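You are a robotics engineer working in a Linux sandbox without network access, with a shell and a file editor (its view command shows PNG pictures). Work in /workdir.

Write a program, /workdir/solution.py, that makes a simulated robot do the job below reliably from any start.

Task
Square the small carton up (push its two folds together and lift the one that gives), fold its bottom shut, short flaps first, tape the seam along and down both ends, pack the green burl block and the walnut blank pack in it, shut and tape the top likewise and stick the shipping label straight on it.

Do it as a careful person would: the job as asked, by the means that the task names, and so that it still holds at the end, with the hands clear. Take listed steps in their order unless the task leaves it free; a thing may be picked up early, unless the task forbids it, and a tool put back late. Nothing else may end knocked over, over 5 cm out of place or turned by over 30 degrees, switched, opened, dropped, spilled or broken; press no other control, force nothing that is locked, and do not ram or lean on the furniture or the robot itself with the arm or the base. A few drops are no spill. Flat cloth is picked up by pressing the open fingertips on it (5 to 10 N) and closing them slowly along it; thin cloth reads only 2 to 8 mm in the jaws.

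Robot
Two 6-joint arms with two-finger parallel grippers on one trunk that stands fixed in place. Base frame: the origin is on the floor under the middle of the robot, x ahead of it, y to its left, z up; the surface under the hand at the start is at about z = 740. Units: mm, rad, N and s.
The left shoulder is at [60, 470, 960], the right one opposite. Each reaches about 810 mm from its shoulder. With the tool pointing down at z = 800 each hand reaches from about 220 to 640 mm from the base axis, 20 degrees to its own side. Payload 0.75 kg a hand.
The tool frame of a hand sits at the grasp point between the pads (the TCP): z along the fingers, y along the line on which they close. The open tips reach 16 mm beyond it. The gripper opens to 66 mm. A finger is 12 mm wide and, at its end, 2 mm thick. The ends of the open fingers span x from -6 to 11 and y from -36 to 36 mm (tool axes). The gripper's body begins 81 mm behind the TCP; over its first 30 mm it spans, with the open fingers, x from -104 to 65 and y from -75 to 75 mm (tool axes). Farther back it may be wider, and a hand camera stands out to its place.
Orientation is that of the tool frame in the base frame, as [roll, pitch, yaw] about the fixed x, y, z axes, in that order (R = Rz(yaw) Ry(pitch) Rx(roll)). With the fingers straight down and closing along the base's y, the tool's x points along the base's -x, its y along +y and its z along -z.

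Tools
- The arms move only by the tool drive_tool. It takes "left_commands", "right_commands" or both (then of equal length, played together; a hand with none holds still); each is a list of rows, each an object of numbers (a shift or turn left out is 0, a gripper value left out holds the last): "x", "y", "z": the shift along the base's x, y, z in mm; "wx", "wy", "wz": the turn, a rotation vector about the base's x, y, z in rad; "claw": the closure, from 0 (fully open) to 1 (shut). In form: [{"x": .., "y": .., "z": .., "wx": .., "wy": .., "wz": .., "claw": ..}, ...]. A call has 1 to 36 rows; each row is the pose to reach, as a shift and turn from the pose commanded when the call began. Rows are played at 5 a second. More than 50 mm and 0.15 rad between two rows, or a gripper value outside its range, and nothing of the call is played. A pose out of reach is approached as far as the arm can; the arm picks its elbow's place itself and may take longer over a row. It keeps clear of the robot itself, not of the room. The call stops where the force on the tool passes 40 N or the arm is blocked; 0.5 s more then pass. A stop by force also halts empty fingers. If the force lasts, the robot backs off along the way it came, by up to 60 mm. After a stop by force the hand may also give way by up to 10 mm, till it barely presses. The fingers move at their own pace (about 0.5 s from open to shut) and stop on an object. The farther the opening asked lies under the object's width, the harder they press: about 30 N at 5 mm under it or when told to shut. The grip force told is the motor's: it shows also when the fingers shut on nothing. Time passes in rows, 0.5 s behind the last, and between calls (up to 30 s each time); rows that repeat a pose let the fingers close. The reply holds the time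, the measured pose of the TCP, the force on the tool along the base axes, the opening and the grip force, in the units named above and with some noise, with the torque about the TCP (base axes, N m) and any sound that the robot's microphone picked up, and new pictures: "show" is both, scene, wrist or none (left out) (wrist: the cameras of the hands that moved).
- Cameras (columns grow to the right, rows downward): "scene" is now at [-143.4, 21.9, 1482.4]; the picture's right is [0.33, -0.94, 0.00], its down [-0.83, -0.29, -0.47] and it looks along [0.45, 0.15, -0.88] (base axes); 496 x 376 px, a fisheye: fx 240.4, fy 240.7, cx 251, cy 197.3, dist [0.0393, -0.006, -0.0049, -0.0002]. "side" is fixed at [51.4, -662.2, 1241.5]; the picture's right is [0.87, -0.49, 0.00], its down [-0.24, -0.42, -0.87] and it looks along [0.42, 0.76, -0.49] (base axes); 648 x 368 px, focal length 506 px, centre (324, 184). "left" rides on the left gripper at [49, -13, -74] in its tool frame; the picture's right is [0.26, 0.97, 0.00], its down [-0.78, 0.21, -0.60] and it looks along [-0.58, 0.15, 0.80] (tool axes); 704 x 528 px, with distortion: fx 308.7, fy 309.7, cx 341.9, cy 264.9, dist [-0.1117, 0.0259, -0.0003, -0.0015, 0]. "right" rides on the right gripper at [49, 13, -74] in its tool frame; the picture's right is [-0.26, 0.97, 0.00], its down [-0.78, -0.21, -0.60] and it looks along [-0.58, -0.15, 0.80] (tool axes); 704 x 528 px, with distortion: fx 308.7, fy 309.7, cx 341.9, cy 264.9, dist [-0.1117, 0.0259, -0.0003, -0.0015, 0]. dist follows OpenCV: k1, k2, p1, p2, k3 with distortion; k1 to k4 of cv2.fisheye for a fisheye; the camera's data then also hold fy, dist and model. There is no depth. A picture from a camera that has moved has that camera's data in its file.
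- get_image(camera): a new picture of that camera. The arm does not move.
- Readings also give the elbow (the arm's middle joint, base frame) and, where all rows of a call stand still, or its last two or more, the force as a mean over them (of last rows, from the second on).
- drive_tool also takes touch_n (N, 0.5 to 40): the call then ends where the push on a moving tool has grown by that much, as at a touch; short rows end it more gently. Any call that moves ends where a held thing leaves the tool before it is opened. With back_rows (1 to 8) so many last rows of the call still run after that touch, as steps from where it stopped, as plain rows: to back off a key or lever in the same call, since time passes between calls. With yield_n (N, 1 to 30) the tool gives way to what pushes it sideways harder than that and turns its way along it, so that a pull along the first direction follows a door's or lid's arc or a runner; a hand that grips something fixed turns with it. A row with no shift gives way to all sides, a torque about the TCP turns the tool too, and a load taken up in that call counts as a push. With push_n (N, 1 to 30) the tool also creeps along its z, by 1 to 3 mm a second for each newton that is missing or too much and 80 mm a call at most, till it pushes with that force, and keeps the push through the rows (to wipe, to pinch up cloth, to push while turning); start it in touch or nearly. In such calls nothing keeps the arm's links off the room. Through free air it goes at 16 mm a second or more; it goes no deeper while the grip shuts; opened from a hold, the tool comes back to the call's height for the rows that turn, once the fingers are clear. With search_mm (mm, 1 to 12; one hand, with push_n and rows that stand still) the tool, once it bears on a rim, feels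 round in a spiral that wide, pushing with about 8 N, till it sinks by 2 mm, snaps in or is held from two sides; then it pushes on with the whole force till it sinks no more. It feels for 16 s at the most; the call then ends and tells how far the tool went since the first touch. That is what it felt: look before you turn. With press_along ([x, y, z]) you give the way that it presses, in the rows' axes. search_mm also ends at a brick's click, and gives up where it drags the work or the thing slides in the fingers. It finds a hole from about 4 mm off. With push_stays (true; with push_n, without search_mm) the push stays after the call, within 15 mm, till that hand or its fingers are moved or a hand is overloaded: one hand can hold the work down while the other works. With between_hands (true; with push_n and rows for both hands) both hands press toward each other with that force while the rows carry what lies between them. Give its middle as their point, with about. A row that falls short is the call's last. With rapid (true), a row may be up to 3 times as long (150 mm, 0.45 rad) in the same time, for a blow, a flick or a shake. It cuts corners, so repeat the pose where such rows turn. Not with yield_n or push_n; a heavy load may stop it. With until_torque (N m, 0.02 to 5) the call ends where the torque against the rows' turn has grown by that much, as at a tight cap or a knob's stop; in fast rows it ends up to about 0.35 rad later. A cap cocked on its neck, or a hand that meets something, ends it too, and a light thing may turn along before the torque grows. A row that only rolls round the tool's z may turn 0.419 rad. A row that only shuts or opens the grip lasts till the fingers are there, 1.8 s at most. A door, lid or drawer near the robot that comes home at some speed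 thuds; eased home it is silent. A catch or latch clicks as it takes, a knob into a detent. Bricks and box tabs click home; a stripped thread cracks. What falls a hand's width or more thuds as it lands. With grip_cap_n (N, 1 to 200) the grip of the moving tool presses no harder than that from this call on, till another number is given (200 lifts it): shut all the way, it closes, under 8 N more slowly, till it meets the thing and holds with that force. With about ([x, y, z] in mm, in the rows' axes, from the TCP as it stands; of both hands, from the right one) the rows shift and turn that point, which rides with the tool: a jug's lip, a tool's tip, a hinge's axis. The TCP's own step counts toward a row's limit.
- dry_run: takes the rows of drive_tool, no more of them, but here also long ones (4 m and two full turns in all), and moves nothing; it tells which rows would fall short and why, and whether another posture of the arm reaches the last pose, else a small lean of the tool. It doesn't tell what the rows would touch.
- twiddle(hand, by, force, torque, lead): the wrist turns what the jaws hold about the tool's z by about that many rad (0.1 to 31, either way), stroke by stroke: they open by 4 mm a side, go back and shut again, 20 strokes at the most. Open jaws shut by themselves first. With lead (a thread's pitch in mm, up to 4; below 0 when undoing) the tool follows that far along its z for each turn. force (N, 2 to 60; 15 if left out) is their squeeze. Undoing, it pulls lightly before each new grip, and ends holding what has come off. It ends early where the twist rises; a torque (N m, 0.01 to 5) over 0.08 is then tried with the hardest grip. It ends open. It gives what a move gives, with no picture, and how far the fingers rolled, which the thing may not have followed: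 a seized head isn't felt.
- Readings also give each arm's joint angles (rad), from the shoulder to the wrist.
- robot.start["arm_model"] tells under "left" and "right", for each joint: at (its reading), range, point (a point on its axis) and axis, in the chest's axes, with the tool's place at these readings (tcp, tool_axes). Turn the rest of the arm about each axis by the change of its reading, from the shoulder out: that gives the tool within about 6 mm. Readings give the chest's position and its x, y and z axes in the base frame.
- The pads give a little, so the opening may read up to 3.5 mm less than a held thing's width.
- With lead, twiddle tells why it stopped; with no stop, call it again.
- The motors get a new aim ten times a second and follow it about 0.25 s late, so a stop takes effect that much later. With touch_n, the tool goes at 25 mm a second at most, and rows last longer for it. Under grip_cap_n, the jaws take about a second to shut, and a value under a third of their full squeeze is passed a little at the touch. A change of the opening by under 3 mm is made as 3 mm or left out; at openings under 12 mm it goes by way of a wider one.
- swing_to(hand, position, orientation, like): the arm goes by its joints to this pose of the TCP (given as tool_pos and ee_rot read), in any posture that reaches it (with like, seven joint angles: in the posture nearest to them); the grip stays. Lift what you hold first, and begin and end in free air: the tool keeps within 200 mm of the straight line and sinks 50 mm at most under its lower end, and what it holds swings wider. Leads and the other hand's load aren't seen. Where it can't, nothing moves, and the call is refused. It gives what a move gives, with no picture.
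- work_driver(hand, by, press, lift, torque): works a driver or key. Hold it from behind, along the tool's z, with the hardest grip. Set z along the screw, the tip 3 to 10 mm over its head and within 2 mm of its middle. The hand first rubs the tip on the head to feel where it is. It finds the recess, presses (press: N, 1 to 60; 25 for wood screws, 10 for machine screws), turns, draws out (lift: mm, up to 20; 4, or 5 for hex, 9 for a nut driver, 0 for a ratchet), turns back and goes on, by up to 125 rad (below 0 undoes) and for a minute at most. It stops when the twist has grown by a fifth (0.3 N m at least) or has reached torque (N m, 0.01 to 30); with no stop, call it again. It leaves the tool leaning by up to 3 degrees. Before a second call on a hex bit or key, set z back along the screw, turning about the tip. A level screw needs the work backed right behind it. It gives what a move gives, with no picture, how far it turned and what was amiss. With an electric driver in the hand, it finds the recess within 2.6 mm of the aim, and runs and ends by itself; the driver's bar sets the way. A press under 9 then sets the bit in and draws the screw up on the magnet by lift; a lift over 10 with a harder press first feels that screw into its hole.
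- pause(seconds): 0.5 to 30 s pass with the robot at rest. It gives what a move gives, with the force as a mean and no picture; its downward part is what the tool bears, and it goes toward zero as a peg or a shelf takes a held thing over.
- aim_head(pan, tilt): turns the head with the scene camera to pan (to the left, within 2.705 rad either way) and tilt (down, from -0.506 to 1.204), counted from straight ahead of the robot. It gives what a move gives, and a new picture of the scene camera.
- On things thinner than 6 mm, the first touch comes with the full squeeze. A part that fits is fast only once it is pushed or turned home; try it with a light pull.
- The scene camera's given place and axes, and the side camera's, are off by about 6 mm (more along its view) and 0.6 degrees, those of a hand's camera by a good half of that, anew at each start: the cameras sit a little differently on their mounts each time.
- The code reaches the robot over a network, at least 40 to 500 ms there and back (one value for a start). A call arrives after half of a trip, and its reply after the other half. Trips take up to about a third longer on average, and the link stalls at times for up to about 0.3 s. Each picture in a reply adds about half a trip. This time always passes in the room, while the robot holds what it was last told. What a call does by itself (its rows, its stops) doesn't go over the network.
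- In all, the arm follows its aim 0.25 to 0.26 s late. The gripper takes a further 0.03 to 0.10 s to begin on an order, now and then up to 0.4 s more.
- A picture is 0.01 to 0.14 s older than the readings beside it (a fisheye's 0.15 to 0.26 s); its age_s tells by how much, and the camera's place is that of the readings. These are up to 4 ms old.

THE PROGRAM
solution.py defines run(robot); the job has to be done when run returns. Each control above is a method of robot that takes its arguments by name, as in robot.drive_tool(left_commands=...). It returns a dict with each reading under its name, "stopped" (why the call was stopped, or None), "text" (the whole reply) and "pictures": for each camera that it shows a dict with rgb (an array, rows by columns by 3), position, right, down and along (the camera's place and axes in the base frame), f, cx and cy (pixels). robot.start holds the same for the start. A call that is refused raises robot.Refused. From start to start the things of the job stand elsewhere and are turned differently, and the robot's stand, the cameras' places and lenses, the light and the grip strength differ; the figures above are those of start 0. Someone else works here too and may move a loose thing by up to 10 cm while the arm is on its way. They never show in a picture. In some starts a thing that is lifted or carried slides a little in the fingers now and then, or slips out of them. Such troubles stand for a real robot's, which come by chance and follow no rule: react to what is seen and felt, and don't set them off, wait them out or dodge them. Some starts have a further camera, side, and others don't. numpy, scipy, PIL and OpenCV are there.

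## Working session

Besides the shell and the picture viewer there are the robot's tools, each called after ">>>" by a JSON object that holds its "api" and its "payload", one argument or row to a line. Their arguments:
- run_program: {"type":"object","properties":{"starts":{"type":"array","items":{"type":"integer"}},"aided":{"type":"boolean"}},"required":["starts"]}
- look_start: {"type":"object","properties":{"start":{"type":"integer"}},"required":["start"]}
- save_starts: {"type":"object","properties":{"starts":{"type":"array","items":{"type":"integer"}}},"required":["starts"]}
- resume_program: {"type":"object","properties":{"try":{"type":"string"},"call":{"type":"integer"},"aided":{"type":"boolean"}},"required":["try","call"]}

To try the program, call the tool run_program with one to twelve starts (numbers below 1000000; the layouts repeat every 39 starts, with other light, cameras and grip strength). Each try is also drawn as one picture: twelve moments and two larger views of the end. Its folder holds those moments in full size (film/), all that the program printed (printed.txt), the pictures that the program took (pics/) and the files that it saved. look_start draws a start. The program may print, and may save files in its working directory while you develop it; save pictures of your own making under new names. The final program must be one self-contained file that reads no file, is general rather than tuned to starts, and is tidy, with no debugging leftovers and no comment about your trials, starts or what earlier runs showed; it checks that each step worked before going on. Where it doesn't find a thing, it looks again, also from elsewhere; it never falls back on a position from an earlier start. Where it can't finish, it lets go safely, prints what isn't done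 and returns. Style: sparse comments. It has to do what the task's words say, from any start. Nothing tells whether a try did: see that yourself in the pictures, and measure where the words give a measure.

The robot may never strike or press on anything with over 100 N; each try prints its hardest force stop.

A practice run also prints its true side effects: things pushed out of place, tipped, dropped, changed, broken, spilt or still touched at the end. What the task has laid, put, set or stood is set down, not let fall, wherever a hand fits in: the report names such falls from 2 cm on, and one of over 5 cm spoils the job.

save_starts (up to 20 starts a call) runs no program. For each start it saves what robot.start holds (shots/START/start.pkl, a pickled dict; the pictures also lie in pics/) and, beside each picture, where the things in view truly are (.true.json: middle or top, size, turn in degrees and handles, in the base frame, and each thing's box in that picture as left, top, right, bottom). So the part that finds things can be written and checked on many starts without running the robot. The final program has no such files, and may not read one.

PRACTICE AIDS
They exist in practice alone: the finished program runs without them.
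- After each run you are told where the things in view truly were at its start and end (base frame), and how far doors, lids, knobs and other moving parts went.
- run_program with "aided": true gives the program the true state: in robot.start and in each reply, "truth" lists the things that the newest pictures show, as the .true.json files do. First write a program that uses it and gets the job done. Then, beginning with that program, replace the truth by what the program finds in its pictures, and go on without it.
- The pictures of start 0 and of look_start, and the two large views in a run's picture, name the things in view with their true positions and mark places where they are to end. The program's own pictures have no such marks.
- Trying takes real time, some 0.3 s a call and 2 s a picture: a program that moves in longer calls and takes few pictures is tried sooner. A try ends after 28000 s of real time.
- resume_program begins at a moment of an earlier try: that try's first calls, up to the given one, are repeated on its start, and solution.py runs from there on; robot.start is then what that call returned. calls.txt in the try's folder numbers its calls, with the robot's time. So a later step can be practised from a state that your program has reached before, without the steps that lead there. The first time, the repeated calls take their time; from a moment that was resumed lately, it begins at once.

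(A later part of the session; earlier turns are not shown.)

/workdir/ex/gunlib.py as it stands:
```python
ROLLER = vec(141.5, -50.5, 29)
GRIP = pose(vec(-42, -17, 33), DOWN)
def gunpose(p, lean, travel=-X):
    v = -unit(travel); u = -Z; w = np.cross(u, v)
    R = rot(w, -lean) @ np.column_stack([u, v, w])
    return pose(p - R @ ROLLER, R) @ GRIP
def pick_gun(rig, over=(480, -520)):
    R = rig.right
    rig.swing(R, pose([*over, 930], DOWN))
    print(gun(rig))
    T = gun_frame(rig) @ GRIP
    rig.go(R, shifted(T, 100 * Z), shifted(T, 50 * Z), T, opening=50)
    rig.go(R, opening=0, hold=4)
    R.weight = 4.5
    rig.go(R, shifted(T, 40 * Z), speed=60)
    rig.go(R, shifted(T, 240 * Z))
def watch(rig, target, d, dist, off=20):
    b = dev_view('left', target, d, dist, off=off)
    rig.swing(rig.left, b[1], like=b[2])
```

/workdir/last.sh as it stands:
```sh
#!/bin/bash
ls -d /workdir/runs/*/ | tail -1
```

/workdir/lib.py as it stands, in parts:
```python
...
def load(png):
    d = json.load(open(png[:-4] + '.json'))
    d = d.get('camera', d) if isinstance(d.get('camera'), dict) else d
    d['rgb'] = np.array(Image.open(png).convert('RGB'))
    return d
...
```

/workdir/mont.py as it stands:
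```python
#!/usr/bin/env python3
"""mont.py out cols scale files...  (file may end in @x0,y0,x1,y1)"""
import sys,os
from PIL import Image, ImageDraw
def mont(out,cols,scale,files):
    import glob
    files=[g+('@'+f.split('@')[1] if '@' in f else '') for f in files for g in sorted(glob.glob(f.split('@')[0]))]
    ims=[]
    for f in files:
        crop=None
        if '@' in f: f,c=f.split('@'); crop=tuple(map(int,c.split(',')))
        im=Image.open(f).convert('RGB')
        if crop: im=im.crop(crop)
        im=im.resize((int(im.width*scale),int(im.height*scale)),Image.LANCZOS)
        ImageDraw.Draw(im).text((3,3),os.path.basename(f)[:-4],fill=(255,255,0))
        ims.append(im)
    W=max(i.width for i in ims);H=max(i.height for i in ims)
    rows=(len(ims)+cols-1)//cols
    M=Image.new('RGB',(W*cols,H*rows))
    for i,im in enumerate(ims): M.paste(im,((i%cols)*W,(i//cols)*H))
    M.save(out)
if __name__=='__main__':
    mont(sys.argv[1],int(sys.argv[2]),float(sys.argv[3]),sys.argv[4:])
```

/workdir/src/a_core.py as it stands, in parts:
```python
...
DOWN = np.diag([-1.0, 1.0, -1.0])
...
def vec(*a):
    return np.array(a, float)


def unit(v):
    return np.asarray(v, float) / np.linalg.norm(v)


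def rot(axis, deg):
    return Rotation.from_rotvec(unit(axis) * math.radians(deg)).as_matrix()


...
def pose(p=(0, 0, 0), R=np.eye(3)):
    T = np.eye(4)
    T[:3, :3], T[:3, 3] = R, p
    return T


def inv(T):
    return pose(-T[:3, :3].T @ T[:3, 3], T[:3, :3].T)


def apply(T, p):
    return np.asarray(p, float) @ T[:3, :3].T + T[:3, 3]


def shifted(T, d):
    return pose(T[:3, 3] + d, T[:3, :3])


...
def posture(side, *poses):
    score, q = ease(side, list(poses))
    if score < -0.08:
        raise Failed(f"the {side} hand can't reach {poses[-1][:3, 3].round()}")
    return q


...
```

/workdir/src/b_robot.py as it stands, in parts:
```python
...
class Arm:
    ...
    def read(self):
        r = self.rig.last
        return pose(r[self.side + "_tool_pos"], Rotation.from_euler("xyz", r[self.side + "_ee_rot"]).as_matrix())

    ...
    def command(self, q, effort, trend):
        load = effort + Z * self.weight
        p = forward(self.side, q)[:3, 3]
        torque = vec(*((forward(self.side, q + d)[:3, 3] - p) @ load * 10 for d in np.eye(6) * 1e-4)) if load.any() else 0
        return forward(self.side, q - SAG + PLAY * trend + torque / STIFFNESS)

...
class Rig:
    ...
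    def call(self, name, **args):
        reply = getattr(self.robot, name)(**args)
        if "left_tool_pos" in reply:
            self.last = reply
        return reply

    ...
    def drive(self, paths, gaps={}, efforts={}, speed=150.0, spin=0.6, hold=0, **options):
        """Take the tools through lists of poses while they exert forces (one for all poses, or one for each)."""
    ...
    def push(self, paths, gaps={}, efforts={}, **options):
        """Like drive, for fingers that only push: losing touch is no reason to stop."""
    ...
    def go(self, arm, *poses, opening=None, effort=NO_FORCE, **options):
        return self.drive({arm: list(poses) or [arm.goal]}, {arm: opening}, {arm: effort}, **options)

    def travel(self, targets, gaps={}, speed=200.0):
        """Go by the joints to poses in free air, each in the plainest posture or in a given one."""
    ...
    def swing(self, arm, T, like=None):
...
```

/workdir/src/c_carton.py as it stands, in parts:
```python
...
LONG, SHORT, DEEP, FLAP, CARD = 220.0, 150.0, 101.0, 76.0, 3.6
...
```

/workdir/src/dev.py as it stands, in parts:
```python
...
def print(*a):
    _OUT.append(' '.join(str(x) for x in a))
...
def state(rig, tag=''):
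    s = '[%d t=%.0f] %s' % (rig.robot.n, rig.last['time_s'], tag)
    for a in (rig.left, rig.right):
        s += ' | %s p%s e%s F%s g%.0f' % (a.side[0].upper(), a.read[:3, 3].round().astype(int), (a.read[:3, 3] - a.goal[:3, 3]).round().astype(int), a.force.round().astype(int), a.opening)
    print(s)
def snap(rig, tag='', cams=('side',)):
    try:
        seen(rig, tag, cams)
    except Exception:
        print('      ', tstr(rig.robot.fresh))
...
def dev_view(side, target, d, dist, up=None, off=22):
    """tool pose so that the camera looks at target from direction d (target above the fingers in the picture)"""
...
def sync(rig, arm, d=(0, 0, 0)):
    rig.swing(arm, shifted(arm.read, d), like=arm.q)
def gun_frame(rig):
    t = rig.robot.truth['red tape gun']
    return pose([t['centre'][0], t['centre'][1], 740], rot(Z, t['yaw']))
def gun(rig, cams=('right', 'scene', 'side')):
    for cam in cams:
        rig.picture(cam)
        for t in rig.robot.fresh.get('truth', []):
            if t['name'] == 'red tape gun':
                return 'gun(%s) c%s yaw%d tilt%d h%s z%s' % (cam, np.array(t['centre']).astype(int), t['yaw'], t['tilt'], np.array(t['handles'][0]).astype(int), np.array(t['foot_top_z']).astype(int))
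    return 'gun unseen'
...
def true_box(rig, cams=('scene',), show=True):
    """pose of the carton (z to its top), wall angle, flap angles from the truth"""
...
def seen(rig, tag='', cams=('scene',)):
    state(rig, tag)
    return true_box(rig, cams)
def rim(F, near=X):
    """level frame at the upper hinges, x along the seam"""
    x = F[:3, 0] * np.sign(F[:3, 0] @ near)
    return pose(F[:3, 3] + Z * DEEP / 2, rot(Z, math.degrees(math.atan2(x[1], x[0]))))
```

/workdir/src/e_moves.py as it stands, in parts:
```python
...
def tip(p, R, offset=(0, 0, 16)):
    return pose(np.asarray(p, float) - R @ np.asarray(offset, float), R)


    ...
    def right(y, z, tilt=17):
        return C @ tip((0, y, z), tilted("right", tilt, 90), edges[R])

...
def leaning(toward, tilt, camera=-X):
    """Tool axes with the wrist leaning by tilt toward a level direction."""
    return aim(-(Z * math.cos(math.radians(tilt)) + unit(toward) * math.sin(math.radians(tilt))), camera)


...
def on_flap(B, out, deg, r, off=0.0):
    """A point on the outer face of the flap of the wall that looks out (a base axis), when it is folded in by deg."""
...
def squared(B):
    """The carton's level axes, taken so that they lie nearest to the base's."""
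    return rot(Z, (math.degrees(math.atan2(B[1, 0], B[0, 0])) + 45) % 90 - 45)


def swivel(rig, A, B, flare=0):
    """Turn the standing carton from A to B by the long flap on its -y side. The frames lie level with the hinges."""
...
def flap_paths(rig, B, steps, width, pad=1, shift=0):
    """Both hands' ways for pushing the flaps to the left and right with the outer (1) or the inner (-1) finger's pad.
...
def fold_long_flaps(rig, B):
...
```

```bash
cd /workdir; cat mk.sh p.sh; ls runs | tail -3; tail -25 runs/046*/calls.txt | cut -c1-150; cat runs/046*/out.txt | cut -c1-220
```

```text
#!/bin/bash
# mk.sh experiment.py : builds solution.py from src/[a-c]_*.py + dev.py + experiment
cd /workdir; cat src/?_*.py src/dev.py "$@" > solution.py; python3 -m py_compile solution.py
#!/bin/bash
grep -v '^\s*$' $(/workdir/last.sh)out.txt | grep -v "force on the tool changed" | cut -c1-${1:-220}
044_start32
045_start32
046_start32
74 124.1 s drive_tool
75 124.4 s get_image
76 124.8 s get_image
77 126.8 s drive_tool
78 127.1 s get_image
79 127.4 s get_image
80 129.5 s drive_tool
81 130.7 s drive_tool
82 134.6 s drive_tool
83 136.0 s drive_tool
84 139.7 s drive_tool
85 139.9 s get_image
86 144.9 s drive_tool
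87 147.2 s drive_tool
88 148.4 s drive_tool
89 148.6 s get_image
90 151.1 s drive_tool
91 153.7 s drive_tool
92 153.9 s get_image
93 155.4 s drive_tool
94 156.9 s drive_tool
95 157.2 s get_image
96 157.5 s get_image
97 159.7 s drive_tool
98 159.9 s get_image
[4 t=111] stood | L p[ 381  150 1049] e[ 0  0 -4] F[ 1 -2 -2] g50 | R p[ 380 -328 1056] e[-1  0 -4] F[ 0  0 -2] g50
      box [ 380 -104  866] x [  7 100   0] z [   0    0 -100] ang 86.7 bot 0 -0 0 0 top - 0 0 0 n11 res 0.6
[7 t=120] short50 | L p[400 -36 974] e[7 7 1] F[-2  6  3] g36 | R p[ 389 -172  973] e[ 5 -7  0] F[-2 -5  3] g36
      box [ 385 -101  866] x [  8 100   0] z [   0    0 -100] ang 87.5 bot 0 41 0 44 top 0 0 3 0 n12 res 1.0
[9 t=122] short100 | L p[393 -51 939] e[ 1 -1  8] F[ 1 -1  6] g36 | R p[ 388 -155  936] e[3 3 5] F[2 3 4] g35
      box [ 382 -101  866] x [  8 100   0] z [   0    0 -100] ang 87.5 bot 0 86 0 91 top 3 0 0 0 n12 res 2.1
[11 t=124] short140 | L p[390 -40 903] e[-3 -3  2] F[-2  0  1] g35 | R p[ 384 -166  903] e[0 5 2] F[-1  1  2] g35
      box [ 380 -101  866] x [  8 100   0] z [   0    0 -100] ang 87.4 bot 0 132 0 132 top 4 0 -1 0 n12 res 3.0
[14 t=127] shorts | L p[ 394  -32 1010] e[  0   0 -11] F[-1  2  0] g36 | R p[ 383 -177 1015] e[ 0  0 -6] F[ 1  0 -2] g36
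      box [ 381 -100  866] x [  8 100   0] z [   0    0 -100] ang 87.4 bot 0 72 0 72 top 2 0 0 0 n12 res 1.5
[21 t=140] gripped | L p[ 395  128 1034] e[ 2  0 -6] F[ 3 -3  0] g36 | R p[305 -92 966] e[ 0  1 -2] F[0 0 2] g2
      box [ 379 -101  867] x [ 10 100   0] z [   1    0 -100] ang 87.3 bot -1 72 0 72 top 2 0 0 0 n12 res 1.3
[25 t=148] yawed | L p[ 395  128 1034] e[ 2  0 -6] F[ 3 -2  1] g36 | R p[ 352 -198 1025] e[ 2 -1 -3] F[-1  0 -2] g51
      box [ 365 -117  866] x [-100    3    0] z [   0    0 -100] ang 87.3 bot -1 72 0 72 top 1 0 0 0 n12 res 1.7
[28 t=154] long50 | L p[404 -50 990] e[38 32 15] F[-4 27 16] g33 | R p[ 389 -182  989] e[ 25 -30  15] F[ -6 -26  21] g32
      box [ 396 -114  866] x [-99  15   0] z [   0    0 -100] ang 89.9 bot 9 72 9 72 top 1 0 0 0 n12 res 1.5
  [30] STOPPED stopped in row 2 (right hand): the force on the tool passed its limit at 44 N (the readings are
  [31] STOPPED stopped in row 4 (right hand): the force on the tool passed its limit at 52 N (the readings are
[31 t=157] long90 | L p[420 -39 973] e[0 0 0] F[ 0  3 -1] g30 | R p[ 394 -188  968] e[0 0 0] F[-2 -4  3] g32
      box [ 397 -113  866] x [-99  11   0] z [   0    0 -100] ang 89.3 bot 2 72 2 72 top -0 0 1 0 n12 res 1.5
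[34 t=160] left off | L p[ 364  -71 1047] e[-2 -4 17] F[-4  6 -2] g31 | R p[ 395 -191  969] e[ 2 -3  0] F[ 0 -3  0] g31
      box [368 -90 905] x [-97 -23  -9] z [ -2  43 -90] ang 90.0 bot 4 72 5 72 top -2 0 1 0 n12 res 1.5
```

```bash
cd /workdir; cat > ex/i1.py <<'EOF'
def experiment(rig):
    L, R = rig.left, rig.right
    sync(rig, L); sync(rig, R)
    F, ang = seen(rig, 'stood')
    for target, r, hold in ((142, 44, 0), (142, 44, 15), (160, 50, 2), (175, 50, 10)):
        B = rim(F, Y)
        steps = ((65, 50, 10, 24), (100, 46, 0, 24), (120, 44, 0, 20), (142, 44, 0, 16), (target, r, 0, 10), (100, 46, 0, 24), (40, 70, 0, 24))
        paths = flap_paths(rig, B, steps, 36, shift=8)
        rig.push({a: p[:5] for a, p in paths.items()}, speed=80, hold=hold)
        snap(rig, 'peak %d %d' % (target, hold), ('scene',))
        rig.push({a: p[5:] for a, p in paths.items()})
        F, ang = true_box(rig)
    rig.call('pause', seconds=20)
    true_box(rig)
EOF
./mk.sh ex/i1.py
```

```text
(no output)
```

>>> {"api": "resume_program", "payload": {
  "try": "046_start32",
  "call": 77,
  "aided": true
}}

```text
start 32: the program ran to its end; ended at 177 s after 21 calls; force stops 0; side effects: none; picture: runs/047_start32/film.png
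truly, at the start (base frame, mm): small carton middle [417.0, -20.0, 742.0], turned -84.0 degrees; green burl block middle [390.0, 190.0, 757.0], turned -5.0 degrees; small carton inside top [373.0, -24.0, 818.0], turned -84.0 degrees; walnut blank pack middle [404.0, 340.0, 751.0], turned 96.0 degrees; shipping label middle [584.0, 305.0, 815.0], turned -118.0 degrees; small carton front bottom flap middle [329.0, -29.0, 742.0], turned to 0.0 degrees (shut 90.0, open 0.0); small carton left bottom flap middle [329.0, 6.0, 748.0], turned to 0.0 degrees (shut 90.0, open 0.0); small carton back bottom flap middle [345.0, -178.0, 751.0], turned to 0.0 degrees (shut 90.0, open 0.0); small carton left wall middle [413.0, 15.0, 748.0], turned to 2.0 degrees (shut 90.0, open 0.0); maple pen blank middle [397.0, 465.0, 785.0], turned -90.0 degrees; small carton back wall middle [433.0, -169.0, 751.0], turned to 178.0 degrees (shut 90.0, open 0.0); maple pen blank middle [397.0, 510.0, 785.0], turned -90.0 degrees; label feeder middle [607.0, 292.0, 777.0], turned -118.0 degrees; blue sealing ring middle [331.0, 481.0, 767.0], turned -90.0 degrees; small carton left top flap middle [498.0, 24.0, 748.0], turned to 0.0 degrees (shut 90.0, open 0.0); small carton front top flap middle [505.0, -10.0, 742.0], turned to 0.0 degrees (shut 90.0, open 0.0)
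truly, at the end (base frame, mm): small carton middle [304.0, -88.0, 866.0], turned -95.0 degrees; green burl block middle [390.0, 190.0, 757.0], turned -5.0 degrees; small carton inside top [380.0, -94.0, 911.0], turned -95.0 degrees; walnut blank pack middle [404.0, 340.0, 751.0], turned 96.0 degrees; shipping label middle [584.0, 305.0, 815.0], turned -118.0 degrees; small carton left bottom flap middle [384.0, -24.0, 912.0], turned to 92.1 degrees (shut 90.0, open 0.0); small carton right bottom flap middle [375.0, -171.0, 911.0], turned to 93.5 degrees (shut 90.0, open 0.0); small carton back bottom flap middle [456.0, -107.0, 955.0], turned to 0.0 degrees (shut 90.0, open 0.0); small carton front bottom flap middle [304.0, -88.0, 955.0], turned to 0.1 degrees (shut 90.0, open 0.0); small carton left wall middle [389.0, 14.0, 866.0], turned to 87.4 degrees (shut 90.0, open 0.0); small carton right wall middle [371.0, -209.0, 866.0], turned to 87.4 degrees (shut 90.0, open 0.0); small carton back wall middle [456.0, -107.0, 866.0], turned to 92.6 degrees (shut 90.0, open 0.0); small carton left top flap middle [389.0, 14.0, 782.0], turned to 0.0 degrees (shut 90.0, open 0.0); small carton right top flap middle [371.0, -208.0, 782.0], turned to 0.2 degrees (shut 90.0, open 0.0); small carton back top flap middle [456.0, -107.0, 778.0], turned to -0.6 degrees (shut 90.0, open 0.0); small carton front top flap middle [305.0, -88.0, 778.0], turned to 1.7 degrees (shut 90.0, open 0.0)
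truly, parts that move: small carton front bottom flap turns from 90 (shut) to 0 (open) degrees: 0 at the start, 0 to 0.1 on the way, 0.1 at the end; small carton left bottom flap turns from 90 (shut) to 0 (open) degrees: 0 at the start, 0 to 144.4 on the way, 92.1 at the end; small carton back bottom flap turns from 90 (shut) to 0 (open) degrees: 0 at the start, 0 to 0 on the way, 0 at the end; small carton left wall turns from 90 (shut) to 0 (open) degrees: 2 at the start, 2 to 87.5 on the way, 87.4 at the end; small carton back wall turns from 90 (shut) to 0 (open) degrees: 178 at the start, 92.5 to 178 on the way, 92.6 at the end; small carton left top flap turns from 90 (shut) to 0 (open) degrees: 0 at the start, 0 to 0 on the way, 0 at the end; small carton front top flap turns from 90 (shut) to 0 (open) degrees: 0 at the start, 0 to 6 on the way, 1.7 at the end; small carton right bottom flap turns from 90 (shut) to 0 (open) degrees: 0 at the start, 0 to 144.7 on the way, 93.5 at the end
```

```bash
cd /workdir; ./p.sh
```

```text
[2 t=129] stood | L p[ 394  -31 1010] e[1 0 0] F[-2  2  0] g36 | R p[ 383 -177 1016] e[0 0 0] F[-1  0  0] g36
      box [ 381 -100  866] x [  8 100   0] z [   0    0 -100] ang 87.4 bot 0 72 0 72 top 2 0 0 0 n12 res 1.5
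[4 t=132] peak 142 0 | L p[394 -38 902] e[ 0 -2  2] F[-2  2  3] g36 | R p[ 384 -164  903] e[0 1 3] F[-1 -1  1] g35
      box [ 380 -100  866] x [  8 100   0] z [   0    0 -100] ang 87.4 bot 0 137 0 131 top 3 0 -1 0 n12 res 3.3
      box [ 381 -100  866] x [  8 100   0] z [   0    0 -100] ang 87.4 bot 0 76 0 75 top 2 0 -0 0 n12 res 1.7
[8 t=140] peak 142 15 | L p[394 -36 902] e[ 0 -1  3] F[-3  3  1] g36 | R p[ 385 -164  901] e[2 2 2] F[-1 -1  2] g35
      box [380 -99 866] x [  8 100   0] z [   0    0 -100] ang 87.4 bot 0 137 0 133 top 2 0 -0 0 n12 res 3.0
      box [381 -98 866] x [  8 100   0] z [   0    0 -100] ang 87.4 bot 0 81 0 79 top 2 0 0 0 n12 res 1.8
[12 t=146] peak 160 2 | L p[394 -31 897] e[-1 -6 11] F[-1 -1  7] g35 | R p[ 383 -167  891] e[0 6 5] F[-1  1  5] g35
      box [380 -98 866] x [  8 100   0] z [   0    0 -100] ang 87.4 bot 0 144 0 145 top 3 0 -1 0 n12 res 3.2
      box [381 -98 866] x [  9 100   0] z [   0    0 -100] ang 87.5 bot 0 84 0 83 top 1 0 -0 0 n12 res 1.7
[16 t=153] peak 175 10 | L p[390 -28 899] e[ -7 -16  17] F[  6 -15  14] g33 | R p[ 376 -168  895] e[-5 17 13] F[-3  7 16] g34
      box [374 -97 866] x [  8 100   0] z [   0    0 -100] ang 87.4 bot 0 143 0 144 top 6 0 -5 0 n12 res 3.4
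      box [380 -97 866] x [  8 100   0] z [   0    0 -100] ang 87.4 bot 0 92 0 94 top 2 0 -1 0 n12 res 1.6
      box [380 -97 866] x [  8 100   0] z [   0    0 -100] ang 87.4 bot 0 92 0 94 top 2 0 -1 0 n12 res 1.6
```

```bash
cd /workdir
cat > ex/i2.py <<'EOF'
def experiment(rig):
    L, R = rig.left, rig.right
    sync(rig, L); sync(rig, R)
    rig.drive({L: [shifted(L.goal, 40 * Z), shifted(L.goal, 160 * Y + 60 * Z)], R: [shifted(R.goal, 40 * Z), shifted(R.goal, 80 * Z)]})
    F, ang = seen(rig, 'stood')
    A = rim(F, -Y)
    swivel(rig, A, pose((335, -120, A[2, 3])))
    F, ang = seen(rig, 'yawed')
    fold_long_flaps(rig, rim(F))
EOF
./mk.sh ex/i2.py
```

```text
(no output)
```

>>> {"api": "resume_program", "payload": {
  "try": "047_start32",
  "call": 98,
  "aided": true
}}

```text
start 32: the program ran to its end; ended at 212 s after 21 calls; force stops 0; side effects: ship carton front bottom is still touched; picture: runs/048_start32/film.png
truly, at the start (base frame, mm): small carton middle [417.0, -20.0, 742.0], turned -84.0 degrees; green burl block middle [390.0, 190.0, 757.0], turned -5.0 degrees; small carton inside top [373.0, -24.0, 818.0], turned -84.0 degrees; walnut blank pack middle [404.0, 340.0, 751.0], turned 96.0 degrees; shipping label middle [584.0, 305.0, 815.0], turned -118.0 degrees; small carton front bottom flap middle [329.0, -29.0, 742.0], turned to 0.0 degrees (shut 90.0, open 0.0); small carton left bottom flap middle [329.0, 6.0, 748.0], turned to 0.0 degrees (shut 90.0, open 0.0); small carton back bottom flap middle [345.0, -178.0, 751.0], turned to 0.0 degrees (shut 90.0, open 0.0); small carton left wall middle [413.0, 15.0, 748.0], turned to 2.0 degrees (shut 90.0, open 0.0); maple pen blank middle [397.0, 465.0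, 785.0], turned -90.0 degrees; small carton back wall middle [433.0, -169.0, 751.0], turned to 178.0 degrees (shut 90.0, open 0.0); maple pen blank middle [397.0, 510.0, 785.0], turned -90.0 degrees; label feeder middle [607.0, 292.0, 777.0], turned -118.0 degrees; blue sealing ring middle [331.0, 481.0, 767.0], turned -90.0 degrees; small carton left top flap middle [498.0, 24.0, 748.0], turned to 0.0 degrees (shut 90.0, open 0.0); small carton front top flap middle [505.0, -10.0, 742.0], turned to 0.0 degrees (shut 90.0, open 0.0)
truly, at the end (base frame, mm): small carton middle [350.0, -190.0, 866.0], turned -3.0 degrees; green burl block middle [390.0, 190.0, 757.0], turned -5.0 degrees; small carton inside top [354.0, -113.0, 911.0], turned -3.0 degrees; walnut blank pack middle [404.0, 340.0, 751.0], turned 96.0 degrees; shipping label middle [584.0, 305.0, 815.0], turned -118.0 degrees; small carton front bottom flap middle [352.0, -152.0, 917.0], turned to 90.3 degrees (shut 90.0, open 0.0); small carton left bottom flap middle [283.0, -111.0, 913.0], turned to 90.0 degrees (shut 90.0, open 0.0); small carton back bottom flap middle [362.0, -64.0, 944.0], turned to 45.2 degrees (shut 90.0, open 0.0); small carton right bottom flap middle [431.0, -116.0, 913.0], turned to 90.0 degrees (shut 90.0, open 0.0); small carton back wall middle [364.0, -37.0, 866.0], turned to 92.4 degrees (shut 90.0, open 0.0); small carton left wall middle [245.0, -108.0, 866.0], turned to 87.6 degrees (shut 90.0, open 0.0); small carton front top flap middle [350.0, -189.0, 778.0], turned to 1.7 degrees (shut 90.0, open 0.0); small carton left top flap middle [245.0, -108.0, 782.0], turned to 0.0 degrees (shut 90.0, open 0.0); small carton back top flap middle [364.0, -37.0, 778.0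], turned to -0.4 degrees (shut 90.0, open 0.0); small carton right top flap middle [468.0, -119.0, 782.0], turned to 0.2 degrees (shut 90.0, open 0.0); red tape gun middle [510.0, -426.0, 769.0], turned 36.0 degrees
truly, parts that move: small carton front bottom flap turns from 90 (shut) to 0 (open) degrees: 0 at the start, -0.6 to 90.3 on the way, 90.3 at the end; small carton left bottom flap turns from 90 (shut) to 0 (open) degrees: 0 at the start, 0 to 144.4 on the way, 90 at the end; small carton back bottom flap turns from 90 (shut) to 0 (open) degrees: 0 at the start, 0 to 86.7 on the way, 45.2 at the end; small carton left wall turns from 90 (shut) to 0 (open) degrees: 2 at the start, 2 to 87.6 on the way, 87.6 at the end; small carton back wall turns from 90 (shut) to 0 (open) degrees: 178 at the start, 92.4 to 178 on the way, 92.4 at the end; small carton left top flap turns from 90 (shut) to 0 (open) degrees: 0 at the start, 0 to 0 on the way, 0 at the end; small carton front top flap turns from 90 (shut) to 0 (open) degrees: 0 at the start, 0 to 6 on the way, 1.7 at the end; small carton right bottom flap turns from 90 (shut) to 0 (open) degrees: 72 at the start, 72 to 144.7 on the way, 90 at the end
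```

```bash
cd /workdir; ./p.sh; ls runs/048*/pics | tail -8
```

```text
[3 t=182] stood | L p[ 397  121 1031] e[ 4  1 -6] F[ 3 -3  0] g36 | R p[ 383 -159 1061] e[ 0 -2 -6] F[ 1 -1 -1] g36
      box [380 -97 866] x [  8 100   0] z [   0    0 -100] ang 87.4 bot 0 92 0 94 top 2 0 -1 0 n12 res 1.6
[7 t=191] gripped | L p[ 397  121 1031] e[ 3  1 -6] F[ 4 -2  1] g36 | R p[304 -91 968] e[0 1 0] F[1 0 2] g2
      box [378 -98 867] x [ 10 100   0] z [   1    0 -100] ang 87.4 bot -1 88 0 88 top 2 0 -1 0 n12 res 1.8
[11 t=200] yawed | L p[ 397  121 1031] e[ 3  1 -6] F[ 2 -3  1] g36 | R p[ 336 -198 1024] e[ 1 -1 -5] F[ 0  0 -2] g51
      box [ 350 -115  866] x [-100    3    0] z [   0    0 -100] ang 87.4 bot -0 87 0 87 top 1 0 -0 0 n12 res 2.1
[14 t=206] long50 | L p[359 -74 978] e[7 7 4] F[-1  5  5] g30 | R p[ 357 -155  979] e[ 7 -5  5] F[ 1 -5  6] g30
      box [ 357 -113  866] x [-100    5    0] z [   0    0 -100] ang 87.6 bot 42 88 40 88 top 1 0 0 0 n12 res 2.0
[17 t=209] long90 | L p[354 -80 940] e[2 1 0] F[ 2 -2  8] g29 | R p[ 354 -148  942] e[4 2 1] F[ 4  4 10] g28
      box [ 357 -113  866] x [-100    5    0] z [   0    0 -100] ang 87.6 bot 90 90 87 90 top 1 0 -0 0 n12 res 2.0
[20 t=211] left off | L p[ 351  -66 1026] e[ 0  0 -5] F[-4  4 -2] g30 | R p[ 354 -149  942] e[4 2 1] F[ 3  2 12] g28
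      box [ 357 -114  866] x [-100    5    0] z [   0    0 -100] ang 87.6 bot 90 90 45 90 top 2 0 -0 0 n12 res 2.1
144_scene.json
144_scene.png
147_scene.json
147_scene.png
148_side.json
148_side.png
150_scene.json
150_scene.png
```

```bash
cd /workdir; python3 mont.py v/a.png 2 1.3 "runs/048*/pics/148_side.png" "runs/048*/pics/150_scene.png"
```

```text
(no output)
```

View /workdir/v/a.png

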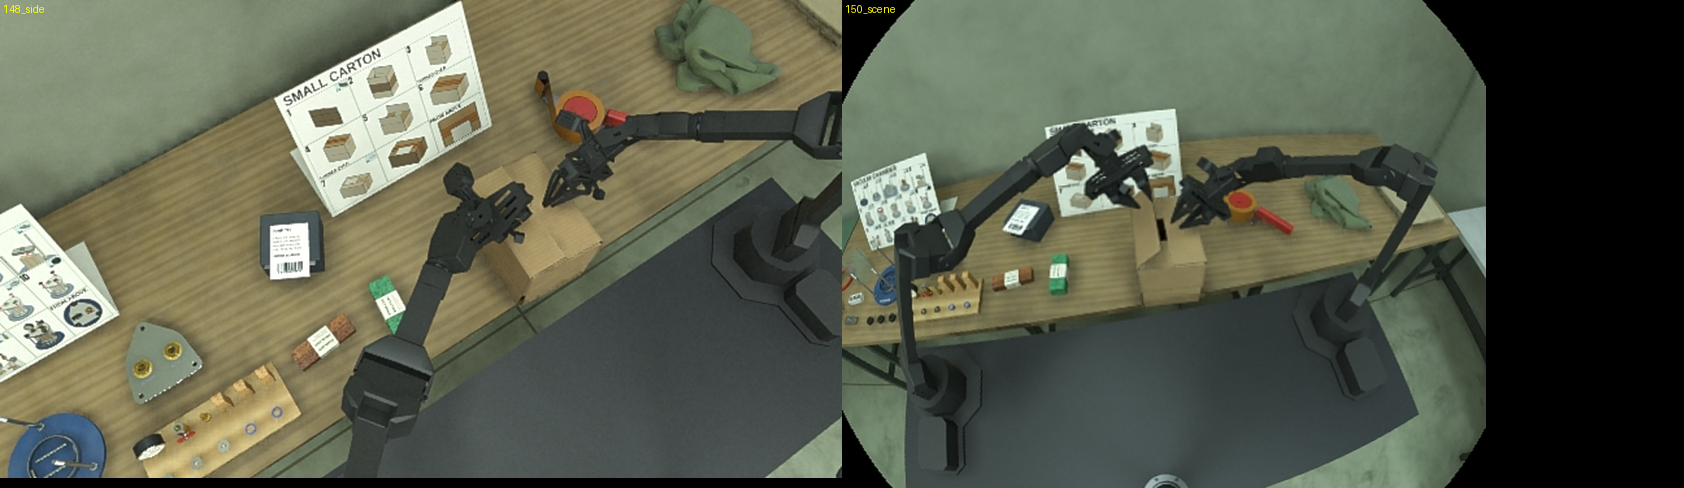

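```bash
cd /workdir
cat >> src/e_moves.py <<'EOF'


def straddle(rig, B, x=-70):
    """Hold both long flaps down with the left hand; the right one lets go."""
    L, R = rig.left, rig.right
    axes = squared(B) @ leaning(Y - X, 30, Y - X)
    finger = vec(0, 35 * np.sign(axes[1, 1]), 16)
    way = [tip(on_flap(B, Y, deg, 50, off) + B[:3, 0] * (x + 25), axes, finger) for deg, off in ((30, 40), (35, 5), (55, 0), (75, 0), (90, 0))]
    rig.travel({L: posture("left", *way)}, {L: 66})
    rig.push({L: way[1:]}, speed=60)
    rig.push({L: way[-1:]}, efforts={L: -12 * Z})
    rig.push({R: [R.goal, shifted(R.goal, 60 * Z - 60 * Y)]})
EOF
cat > ex/i3.py <<'EOF'
def experiment(rig):
    L, R = rig.left, rig.right
    sync(rig, L)
    R.cmd = R.command(R.q, -8 * Z, 0); R.effort = -8 * Z
    F, ang = seen(rig, 'stood')
    B = rim(F)
    straddle(rig, B)
    F, ang = seen(rig, 'straddled', ('scene', 'side'))
    rig.go(R, shifted(R.goal, -100 * Y + 30 * Z), grip_cap_n=200)
    pick_gun(rig)
    print(gun(rig))
    state(rig)
EOF
./mk.sh ex/gunlib.py ex/i3.py; tail -3 runs/048*/calls.txt
```

```text
117 209.4 s get_image
118 211.3 s drive_tool
119 211.5 s get_image
```

>>> {"api": "resume_program", "payload": {
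  "try": "048_start32",
  "call": 119,
  "aided": true
}}

```text
start 32: the program ran to its end; ended at 235 s after 16 calls; force stops 0; side effects: ship carton back bottom is still touched; ship carton front bottom is still touched; ship gun is still touched; picture: runs/049_start32/film.png
truly, at the start (base frame, mm): small carton middle [417.0, -20.0, 742.0], turned -84.0 degrees; green burl block middle [390.0, 190.0, 757.0], turned -5.0 degrees; small carton inside top [373.0, -24.0, 818.0], turned -84.0 degrees; walnut blank pack middle [404.0, 340.0, 751.0], turned 96.0 degrees; shipping label middle [584.0, 305.0, 815.0], turned -118.0 degrees; small carton front bottom flap middle [329.0, -29.0, 742.0], turned to 0.0 degrees (shut 90.0, open 0.0); small carton left bottom flap middle [329.0, 6.0, 748.0], turned to 0.0 degrees (shut 90.0, open 0.0); small carton back bottom flap middle [345.0, -178.0, 751.0], turned to 0.0 degrees (shut 90.0, open 0.0); small carton left wall middle [413.0, 15.0, 748.0], turned to 2.0 degrees (shut 90.0, open 0.0); maple pen blank middle [397.0, 465.0, 785.0], turned -90.0 degrees; small carton back wall middle [433.0, -169.0, 751.0], turned to 178.0 degrees (shut 90.0, open 0.0); maple pen blank middle [397.0, 510.0, 785.0], turned -90.0 degrees; label feeder middle [607.0, 292.0, 777.0], turned -118.0 degrees; blue sealing ring middle [331.0, 481.0, 767.0], turned -90.0 degrees; small carton left top flap middle [498.0, 24.0, 748.0], turned to 0.0 degrees (shut 90.0, open 0.0); small carton front top flap middle [505.0, -10.0, 742.0], turned to 0.0 degrees (shut 90.0, open 0.0)
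truly, at the end (base frame, mm): small carton middle [350.0, -192.0, 866.0], turned -3.0 degrees; green burl block middle [390.0, 190.0, 757.0], turned -5.0 degrees; small carton inside top [354.0, -115.0, 911.0], turned -3.0 degrees; walnut blank pack middle [404.0, 340.0, 751.0], turned 96.0 degrees; shipping label middle [584.0, 305.0, 815.0], turned -118.0 degrees; small carton left bottom flap middle [283.0, -113.0, 913.0], turned to 90.0 degrees (shut 90.0, open 0.0); red tape gun middle [503.0, -433.0, 970.0], turned 34.0 degrees; small carton back bottom flap middle [362.0, -77.0, 917.0], turned to 90.3 degrees (shut 90.0, open 0.0); small carton left wall middle [245.0, -110.0, 866.0], turned to 87.6 degrees (shut 90.0, open 0.0); small carton front bottom flap middle [352.0, -154.0, 917.0], turned to 90.3 degrees (shut 90.0, open 0.0); small carton back wall middle [364.0, -39.0, 866.0], turned to 92.4 degrees (shut 90.0, open 0.0); small carton right bottom flap middle [430.0, -118.0, 913.0], turned to 90.0 degrees (shut 90.0, open 0.0); small carton left top flap middle [245.0, -110.0, 781.0], turned to 0.0 degrees (shut 90.0, open 0.0); small carton back top flap middle [364.0, -38.0, 778.0], turned to -1.5 degrees (shut 90.0, open 0.0); small carton front top flap middle [350.0, -190.0, 778.0], turned to 3.0 degrees (shut 90.0, open 0.0); small carton right wall middle [468.0, -121.0, 866.0], turned to 87.6 degrees (shut 90.0, open 0.0)
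truly, parts that move: small carton front bottom flap turns from 90 (shut) to 0 (open) degrees: 0 at the start, -0.6 to 90.3 on the way, 90.3 at the end; small carton left bottom flap turns from 90 (shut) to 0 (open) degrees: 0 at the start, 0 to 92.1 on the way, 90 at the end; small carton back bottom flap turns from 90 (shut) to 0 (open) degrees: 0 at the start, 0 to 90.3 on the way, 90.3 at the end; small carton left wall turns from 90 (shut) to 0 (open) degrees: 2 at the start, 2 to 87.6 on the way, 87.6 at the end; small carton back wall turns from 90 (shut) to 0 (open) degrees: 178 at the start, 92.4 to 178 on the way, 92.4 at the end; small carton left top flap turns from 90 (shut) to 0 (open) degrees: 0 at the start, 0 to 0 on the way, 0 at the end; small carton front top flap turns from 90 (shut) to 0 (open) degrees: 0 at the start, 0 to 3 on the way, 3 at the end; small carton right bottom flap turns from 90 (shut) to 0 (open) degrees: 93.5 at the start, 87.4 to 93.5 on the way, 90 at the end
```

```bash
cd /workdir; ./p.sh; ls runs/049*/pics | tail -12
```

```text
[1 t=213] stood | L p[ 352  -66 1023] e[ 1  1 -3] F[-3  4 -2] g30 | R p[ 354 -149  942] e[0 0 0] F[ 2  2 11] g28
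      box [ 357 -114  866] x [-100    5    0] z [   0    0 -100] ang 87.6 bot 90 90 45 90 top 2 0 -0 0 n12 res 2.1
[6 t=222] straddled | L p[ 287 -102  937] e[5 2 3] F[ 0  4 20] g66 | R p[ 350 -213  995] e[-4 -5 -7] F[ 0  0 -2] g30
      box [ 357 -115  866] x [-100    5    0] z [   0    0 -100] ang 87.6 bot 90 90 90 90 top 3 0 -2 0 n12 res 1.9
gun(right) c[ 510 -426  769] yaw36 tilt0 h[ 444 -495  769] z[740 798]
gun(right) c[ 503 -433  970] yaw34 tilt43 h[ 457 -485 1035] z[ 842 1098]
[16 t=235]  | L p[ 287 -102  937] e[5 2 3] F[ 0  2 21] g66 | R p[ 486 -465 1007] e[ 0 -1 -6] F[ 0 -1 -6] g22
155_scene.json
155_scene.png
157_scene.json
157_scene.png
162_scene.json
162_scene.png
163_side.json
163_side.png
166_right.json
166_right.png
172_right.json
172_right.png
```

```bash
cd /workdir; python3 - <<'EOF'
import pickle,glob
L=pickle.load(open(glob.glob('runs/049*/log.pkl')[0],'rb'))
for c in L[8:]:
    r=c['reply']
    print(c['n'],c['name'],{k:v for k,v in c['args'].items() if 'commands' not in k}, r.get('right_tool_pos'),r.get('right_finger_gap'),r.get('right_grasp_force'))
for f in sorted(glob.glob('runs/*/log.pkl')):
    L=pickle.load(open(f,'rb'))
    g=[(c['reply'].get('right_finger_gap'),c['reply'].get('right_grasp_force')) for c in L if (c['reply'].get('right_grasp_force') or 0)>10 and c['reply']['right_finger_gap']>15]
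    if g: print(f,g[0],g[-1],len(g))
EOF
python3 mont.py v/a.png 2 1.0 "runs/049*/pics/166_right.png" "runs/049*/pics/172_right.png"
```

```text
9 drive_tool {'grip_cap_n': 200} [349.4, -313.9, 1023.7] 30.1 0.0
10 swing_to {'hand': 'right', 'position': [485.62927581895246, -523.5593682386803, 936.5014729709305], 'orientation': [-3.1340853790745817, 0.023794117122145853, 3.1348373723273757], 'like': [-0.11848995915813777, 0.2821721833564292, 0.0, 1.6347949815825604, 0.0, 1.2246254886508037, -0.11848995915813809]} [479.7, -520.2, 928.7] 30.1 0.1
11 get_image {'camera': 'right'} None None None
12 drive_tool {} [486.8, -466.0, 773.9] 50.0 0.2
13 drive_tool {} [487.0, -466.0, 773.2] 21.8 27.5
14 drive_tool {} [483.6, -465.3, 807.5] 22.0 26.8
15 drive_tool {} [486.4, -465.4, 1007.3] 21.8 26.9
16 get_image {'camera': 'right'} None None None
runs/005_start1/log.pkl (21.7, 29.2) (22.9, 28.7) 8
runs/018_start32/log.pkl (27.9, 20.6) (33.5, 18.3) 3
runs/019_start32/log.pkl (33.1, 18.0) (33.1, 18.0) 1
runs/028_start1/log.pkl (22.0, 28.7) (21.7, 29.2) 15
runs/029_start1/log.pkl (21.7, 28.7) (21.7, 29.0) 17
runs/030_start1/log.pkl (21.7, 29.2) (21.7, 28.8) 13
runs/038_start32/log.pkl (42.8, 17.4) (42.8, 17.4) 1
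runs/049_start32/log.pkl (21.8, 27.5) (21.8, 26.9) 3
```

View /workdir/v/a.png

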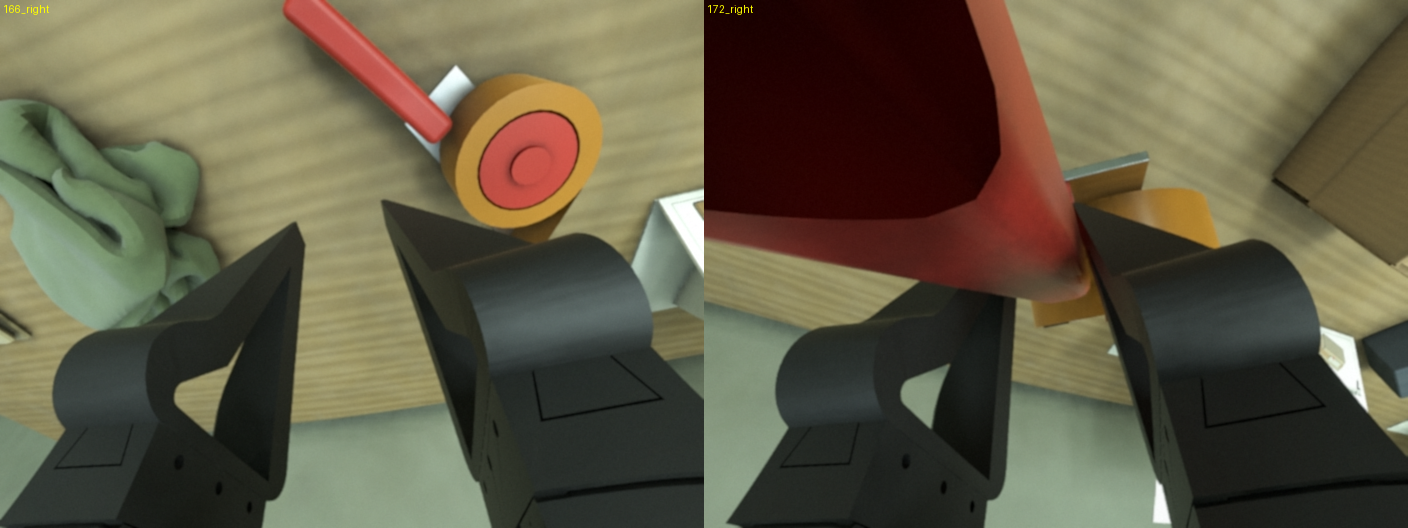

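```bash
cd /workdir
cat > ex/gunlib.py <<'EOF'
ROLLER = vec(141.5, -50.5, 29)
def grip(phi, u=-42, z=33): return pose(vec(u, -17, z), rot(Y, -phi) @ DOWN)
GRIP = grip(43)
def gunpose(p, lean, travel=-X, G=None):
    v = -unit(travel); u = -Z; w = np.cross(u, v)
    R = rot(w, -lean) @ np.column_stack([u, v, w])
    return pose(p - R @ ROLLER, R) @ (GRIP if G is None else G)
def pick_gun(rig, over=(480, -520), G=None):
    R = rig.right
    rig.swing(R, pose([*over, 930], DOWN))
    print(gun(rig))
    T = gun_frame(rig) @ (GRIP if G is None else G)
    rig.go(R, shifted(T, 100 * Z), shifted(T, 50 * Z), T, opening=50)
    rig.go(R, opening=0, hold=4, grip_cap_n=200)
    R.weight = 4.5
    rig.go(R, shifted(T, 40 * Z), speed=60)
    rig.go(R, shifted(T, 240 * Z))
def watch(rig, target, d, dist, off=20):
    b = dev_view('left', target, d, dist, off=off)
    rig.swing(rig.left, b[1], like=b[2])
def names(rig):
    return [t['name'] for t in rig.robot.fresh.get('truth', []) if 'carton' not in t['name']]
def roller_true(rig):
    """true roller middle from the gun's centre, handle point and the tool's closing axis"""
    t = rig.robot.truth['red tape gun']
    c, h = np.array(t['centre'], float), np.array(t['handles'][0], float)
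    vy = rig.right.read[:3, 1]
    Rm = Rotation.align_vectors([unit(h - c), vy], [unit(vec(-94, -17, 0)), Y], weights=[10, 1])[0].as_matrix()
    G = pose(c - Rm @ vec(0, 0, 29), Rm)
    rel = inv(G) @ rig.right.read
    return 'roller %s w %s | tcp in gun %s phi %.0f' % (apply(G, ROLLER).round().astype(int), (Rm[:, 2] * 100).round().astype(int), rel[:3, 3].round().astype(int), math.degrees(math.atan2(rel[0, 2], -rel[2, 2])))
def gsnap(rig, tag, cams=('scene', 'left')):
    state(rig, tag)
    true_box(rig, cams)
    print('      ', roller_true(rig), [t for t in rig.robot.truth if 'tape' in t and 'gun' not in t])
EOF
cat > ex/i4.py <<'EOF'
def experiment(rig):
    L, R = rig.left, rig.right
    R.weight = 4.5
    sync(rig, R)
    L.cmd = L.command(L.q, -12 * Z, 0); L.effort = -12 * Z
    rig.call('aim_head', pan=-0.3, tilt=0.85)
    F, ang = seen(rig, 'stood')
    print(gun(rig), roller_true(rig))
    B = rim(F)
    ex = B[:3, 0]
    P = lambda x, z, lean: gunpose(apply(B, (x, 0, z + CARD)), lean, -ex)
    rig.go(R, shifted(R.goal, 120 * Z))
    rig.travel({R: posture('right', P(150, 10, 10), P(122, -55, 15), P(122, 12, 15), P(-122, 12, -30), P(-122, -55, -60))})
    gsnap(rig, 'above')
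    rig.go(R, P(140, -55, 15), speed=60)
    gsnap(rig, 'beside')
    rig.go(R, P(122, -55, 15), speed=30)
    rig.go(R, effort=-6 * ex, hold=2)
    gsnap(rig, 'pressed')
    rig.go(R, P(122, -5, 15), effort=-6 * ex, speed=30)
    gsnap(rig, 'up')
    rig.drive({R: [P(118, 8, 15), P(110, 12, 15), P(40, 12, 15)]}, efforts={R: [-5 * ex - 5 * Z, -8 * Z, -8 * Z]}, speed=30)
    gsnap(rig, 'along', ('scene', 'left', 'side', 'right'))
EOF
./mk.sh ex/gunlib.py ex/i4.py; tail -1 runs/049*/calls.txt
```

```text
135 235.2 s get_image
```

>>> {"api": "resume_program", "payload": {
  "try": "049_start32",
  "call": 135,
  "aided": true
}}

```text
start 32: the program ran to its end; ended at 240 s after 5 calls; force stops 0; side effects: ship carton back bottom is still touched; ship carton front bottom is still touched; ship gun is still touched; picture: runs/050_start32/film.png
truly, at the start (base frame, mm): small carton middle [417.0, -20.0, 742.0], turned -84.0 degrees; green burl block middle [390.0, 190.0, 757.0], turned -5.0 degrees; small carton inside top [373.0, -24.0, 818.0], turned -84.0 degrees; walnut blank pack middle [404.0, 340.0, 751.0], turned 96.0 degrees; shipping label middle [584.0, 305.0, 815.0], turned -118.0 degrees; small carton front bottom flap middle [329.0, -29.0, 742.0], turned to 0.0 degrees (shut 90.0, open 0.0); small carton left bottom flap middle [329.0, 6.0, 748.0], turned to 0.0 degrees (shut 90.0, open 0.0); small carton back bottom flap middle [345.0, -178.0, 751.0], turned to 0.0 degrees (shut 90.0, open 0.0); small carton left wall middle [413.0, 15.0, 748.0], turned to 2.0 degrees (shut 90.0, open 0.0); maple pen blank middle [397.0, 465.0, 785.0], turned -90.0 degrees; small carton back wall middle [433.0, -169.0, 751.0],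 turned to 178.0 degrees (shut 90.0, open 0.0); maple pen blank middle [397.0, 510.0, 785.0], turned -90.0 degrees; label feeder middle [607.0, 292.0, 777.0], turned -118.0 degrees; blue sealing ring middle [331.0, 481.0, 767.0], turned -90.0 degrees; small carton left top flap middle [498.0, 24.0, 748.0], turned to 0.0 degrees (shut 90.0, open 0.0); small carton front top flap middle [505.0, -10.0, 742.0], turned to 0.0 degrees (shut 90.0, open 0.0)
truly, at the end (base frame, mm): small carton middle [350.0, -192.0, 866.0], turned -3.0 degrees; green burl block middle [390.0, 190.0, 757.0], turned -5.0 degrees; walnut blank pack middle [404.0, 340.0, 751.0], turned 96.0 degrees; shipping label middle [584.0, 305.0, 815.0], turned -118.0 degrees; small carton left bottom flap middle [283.0, -113.0, 913.0], turned to 90.0 degrees (shut 90.0, open 0.0); red tape gun middle [502.0, -433.0, 1089.0], turned 34.0 degrees; small carton back bottom flap middle [362.0, -77.0, 917.0], turned to 90.3 degrees (shut 90.0, open 0.0); small carton left wall middle [245.0, -110.0, 866.0], turned to 87.6 degrees (shut 90.0, open 0.0); small carton front bottom flap middle [352.0, -154.0, 917.0], turned to 90.3 degrees (shut 90.0, open 0.0); small carton back wall middle [364.0, -39.0, 866.0], turned to 92.4 degrees (shut 90.0, open 0.0); small carton right bottom flap middle [430.0, -118.0, 913.0], turned to 90.0 degrees (shut 90.0, open 0.0); small carton left top flap middle [245.0, -110.0, 781.0], turned to 0.0 degrees (shut 90.0, open 0.0); small carton back top flap middle [364.0, -38.0, 778.0], turned to -1.5 degrees (shut 90.0, open 0.0); small carton front top flap middle [350.0, -190.0, 778.0], turned to 3.0 degrees (shut 90.0, open 0.0); small carton right wall middle [468.0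, -121.0, 866.0], turned to 87.6 degrees (shut 90.0, open 0.0); small carton right top flap middle [468.0, -121.0, 782.0], turned to 0.2 degrees (shut 90.0, open 0.0)
truly, parts that move: small carton front bottom flap turns from 90 (shut) to 0 (open) degrees: 0 at the start, 0 to 90.3 on the way, 90.3 at the end; small carton left bottom flap turns from 90 (shut) to 0 (open) degrees: 0 at the start, 0 to 90 on the way, 90 at the end; small carton back bottom flap turns from 90 (shut) to 0 (open) degrees: 0 at the start, 0 to 90.3 on the way, 90.3 at the end; small carton left wall turns from 90 (shut) to 0 (open) degrees: 2 at the start, 2 to 87.6 on the way, 87.6 at the end; small carton back wall turns from 90 (shut) to 0 (open) degrees: 178 at the start, 92.4 to 178 on the way, 92.4 at the end; small carton left top flap turns from 90 (shut) to 0 (open) degrees: 0 at the start, 0 to 0 on the way, 0 at the end; small carton front top flap turns from 90 (shut) to 0 (open) degrees: 0 at the start, 0 to 3 on the way, 3 at the end; small carton right bottom flap turns from 90 (shut) to 0 (open) degrees: 90 at the start, 90 to 90 on the way, 90 at the end
```

```bash
cd /workdir; ./p.sh; ls runs/050*/pics/*.png | tail -16
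```

```text
[2 t=238] stood | L p[ 287 -103  937] e[0 0 0] F[ 0  3 21] g66 | R p[ 486 -465 1008] e[0 0 0] F[ 1  1 -4] g22
      box [ 357 -115  866] x [-100    5    0] z [   0    0 -100] ang 87.6 bot 90 90 90 90 top 3 0 -2 0 n12 res 1.8
gun(right) c[ 503 -433  970] yaw34 tilt43 h[ 457 -485 1035] z[ 842 1098] roller [ 616 -416  873] w [56 41 72] | tcp in gun [-50 -17  33] phi 43
Traceback (most recent call last):
  File "solution.py", line 684, in run
    experiment(rig)
    ~~~~~~~~~~^^^^^
  File "solution.py", line 807, in experiment
    rig.travel({R: posture('right', P(150, 10, 10), P(122, -55, 15), P(122, 12, 15), P(-122, 12, -30), P(-122, -55, -60))})
                   ~~~~~~~^^^^^^^^^^^^^^^^^^^^^^^^^^^^^^^^^^^^^^^^^^^^^^^^^^^^^^^^^^^^^^^^^^^^^^^^^^^^^^^^^^^^^^^^^^^^^^^
  File "solution.py", line 155, in posture
    raise Failed(f"the {side} hand can't reach {poses[-1][:3, 3].round()}")
<run_path>.Failed: the right hand can't reach [  93. -106.  986.]
runs/050_start32/pics/175_right.png
runs/050_start32/pics/177_scene.png
runs/050_start32/pics/178_scene.png
runs/050_start32/pics/179_right.png
```

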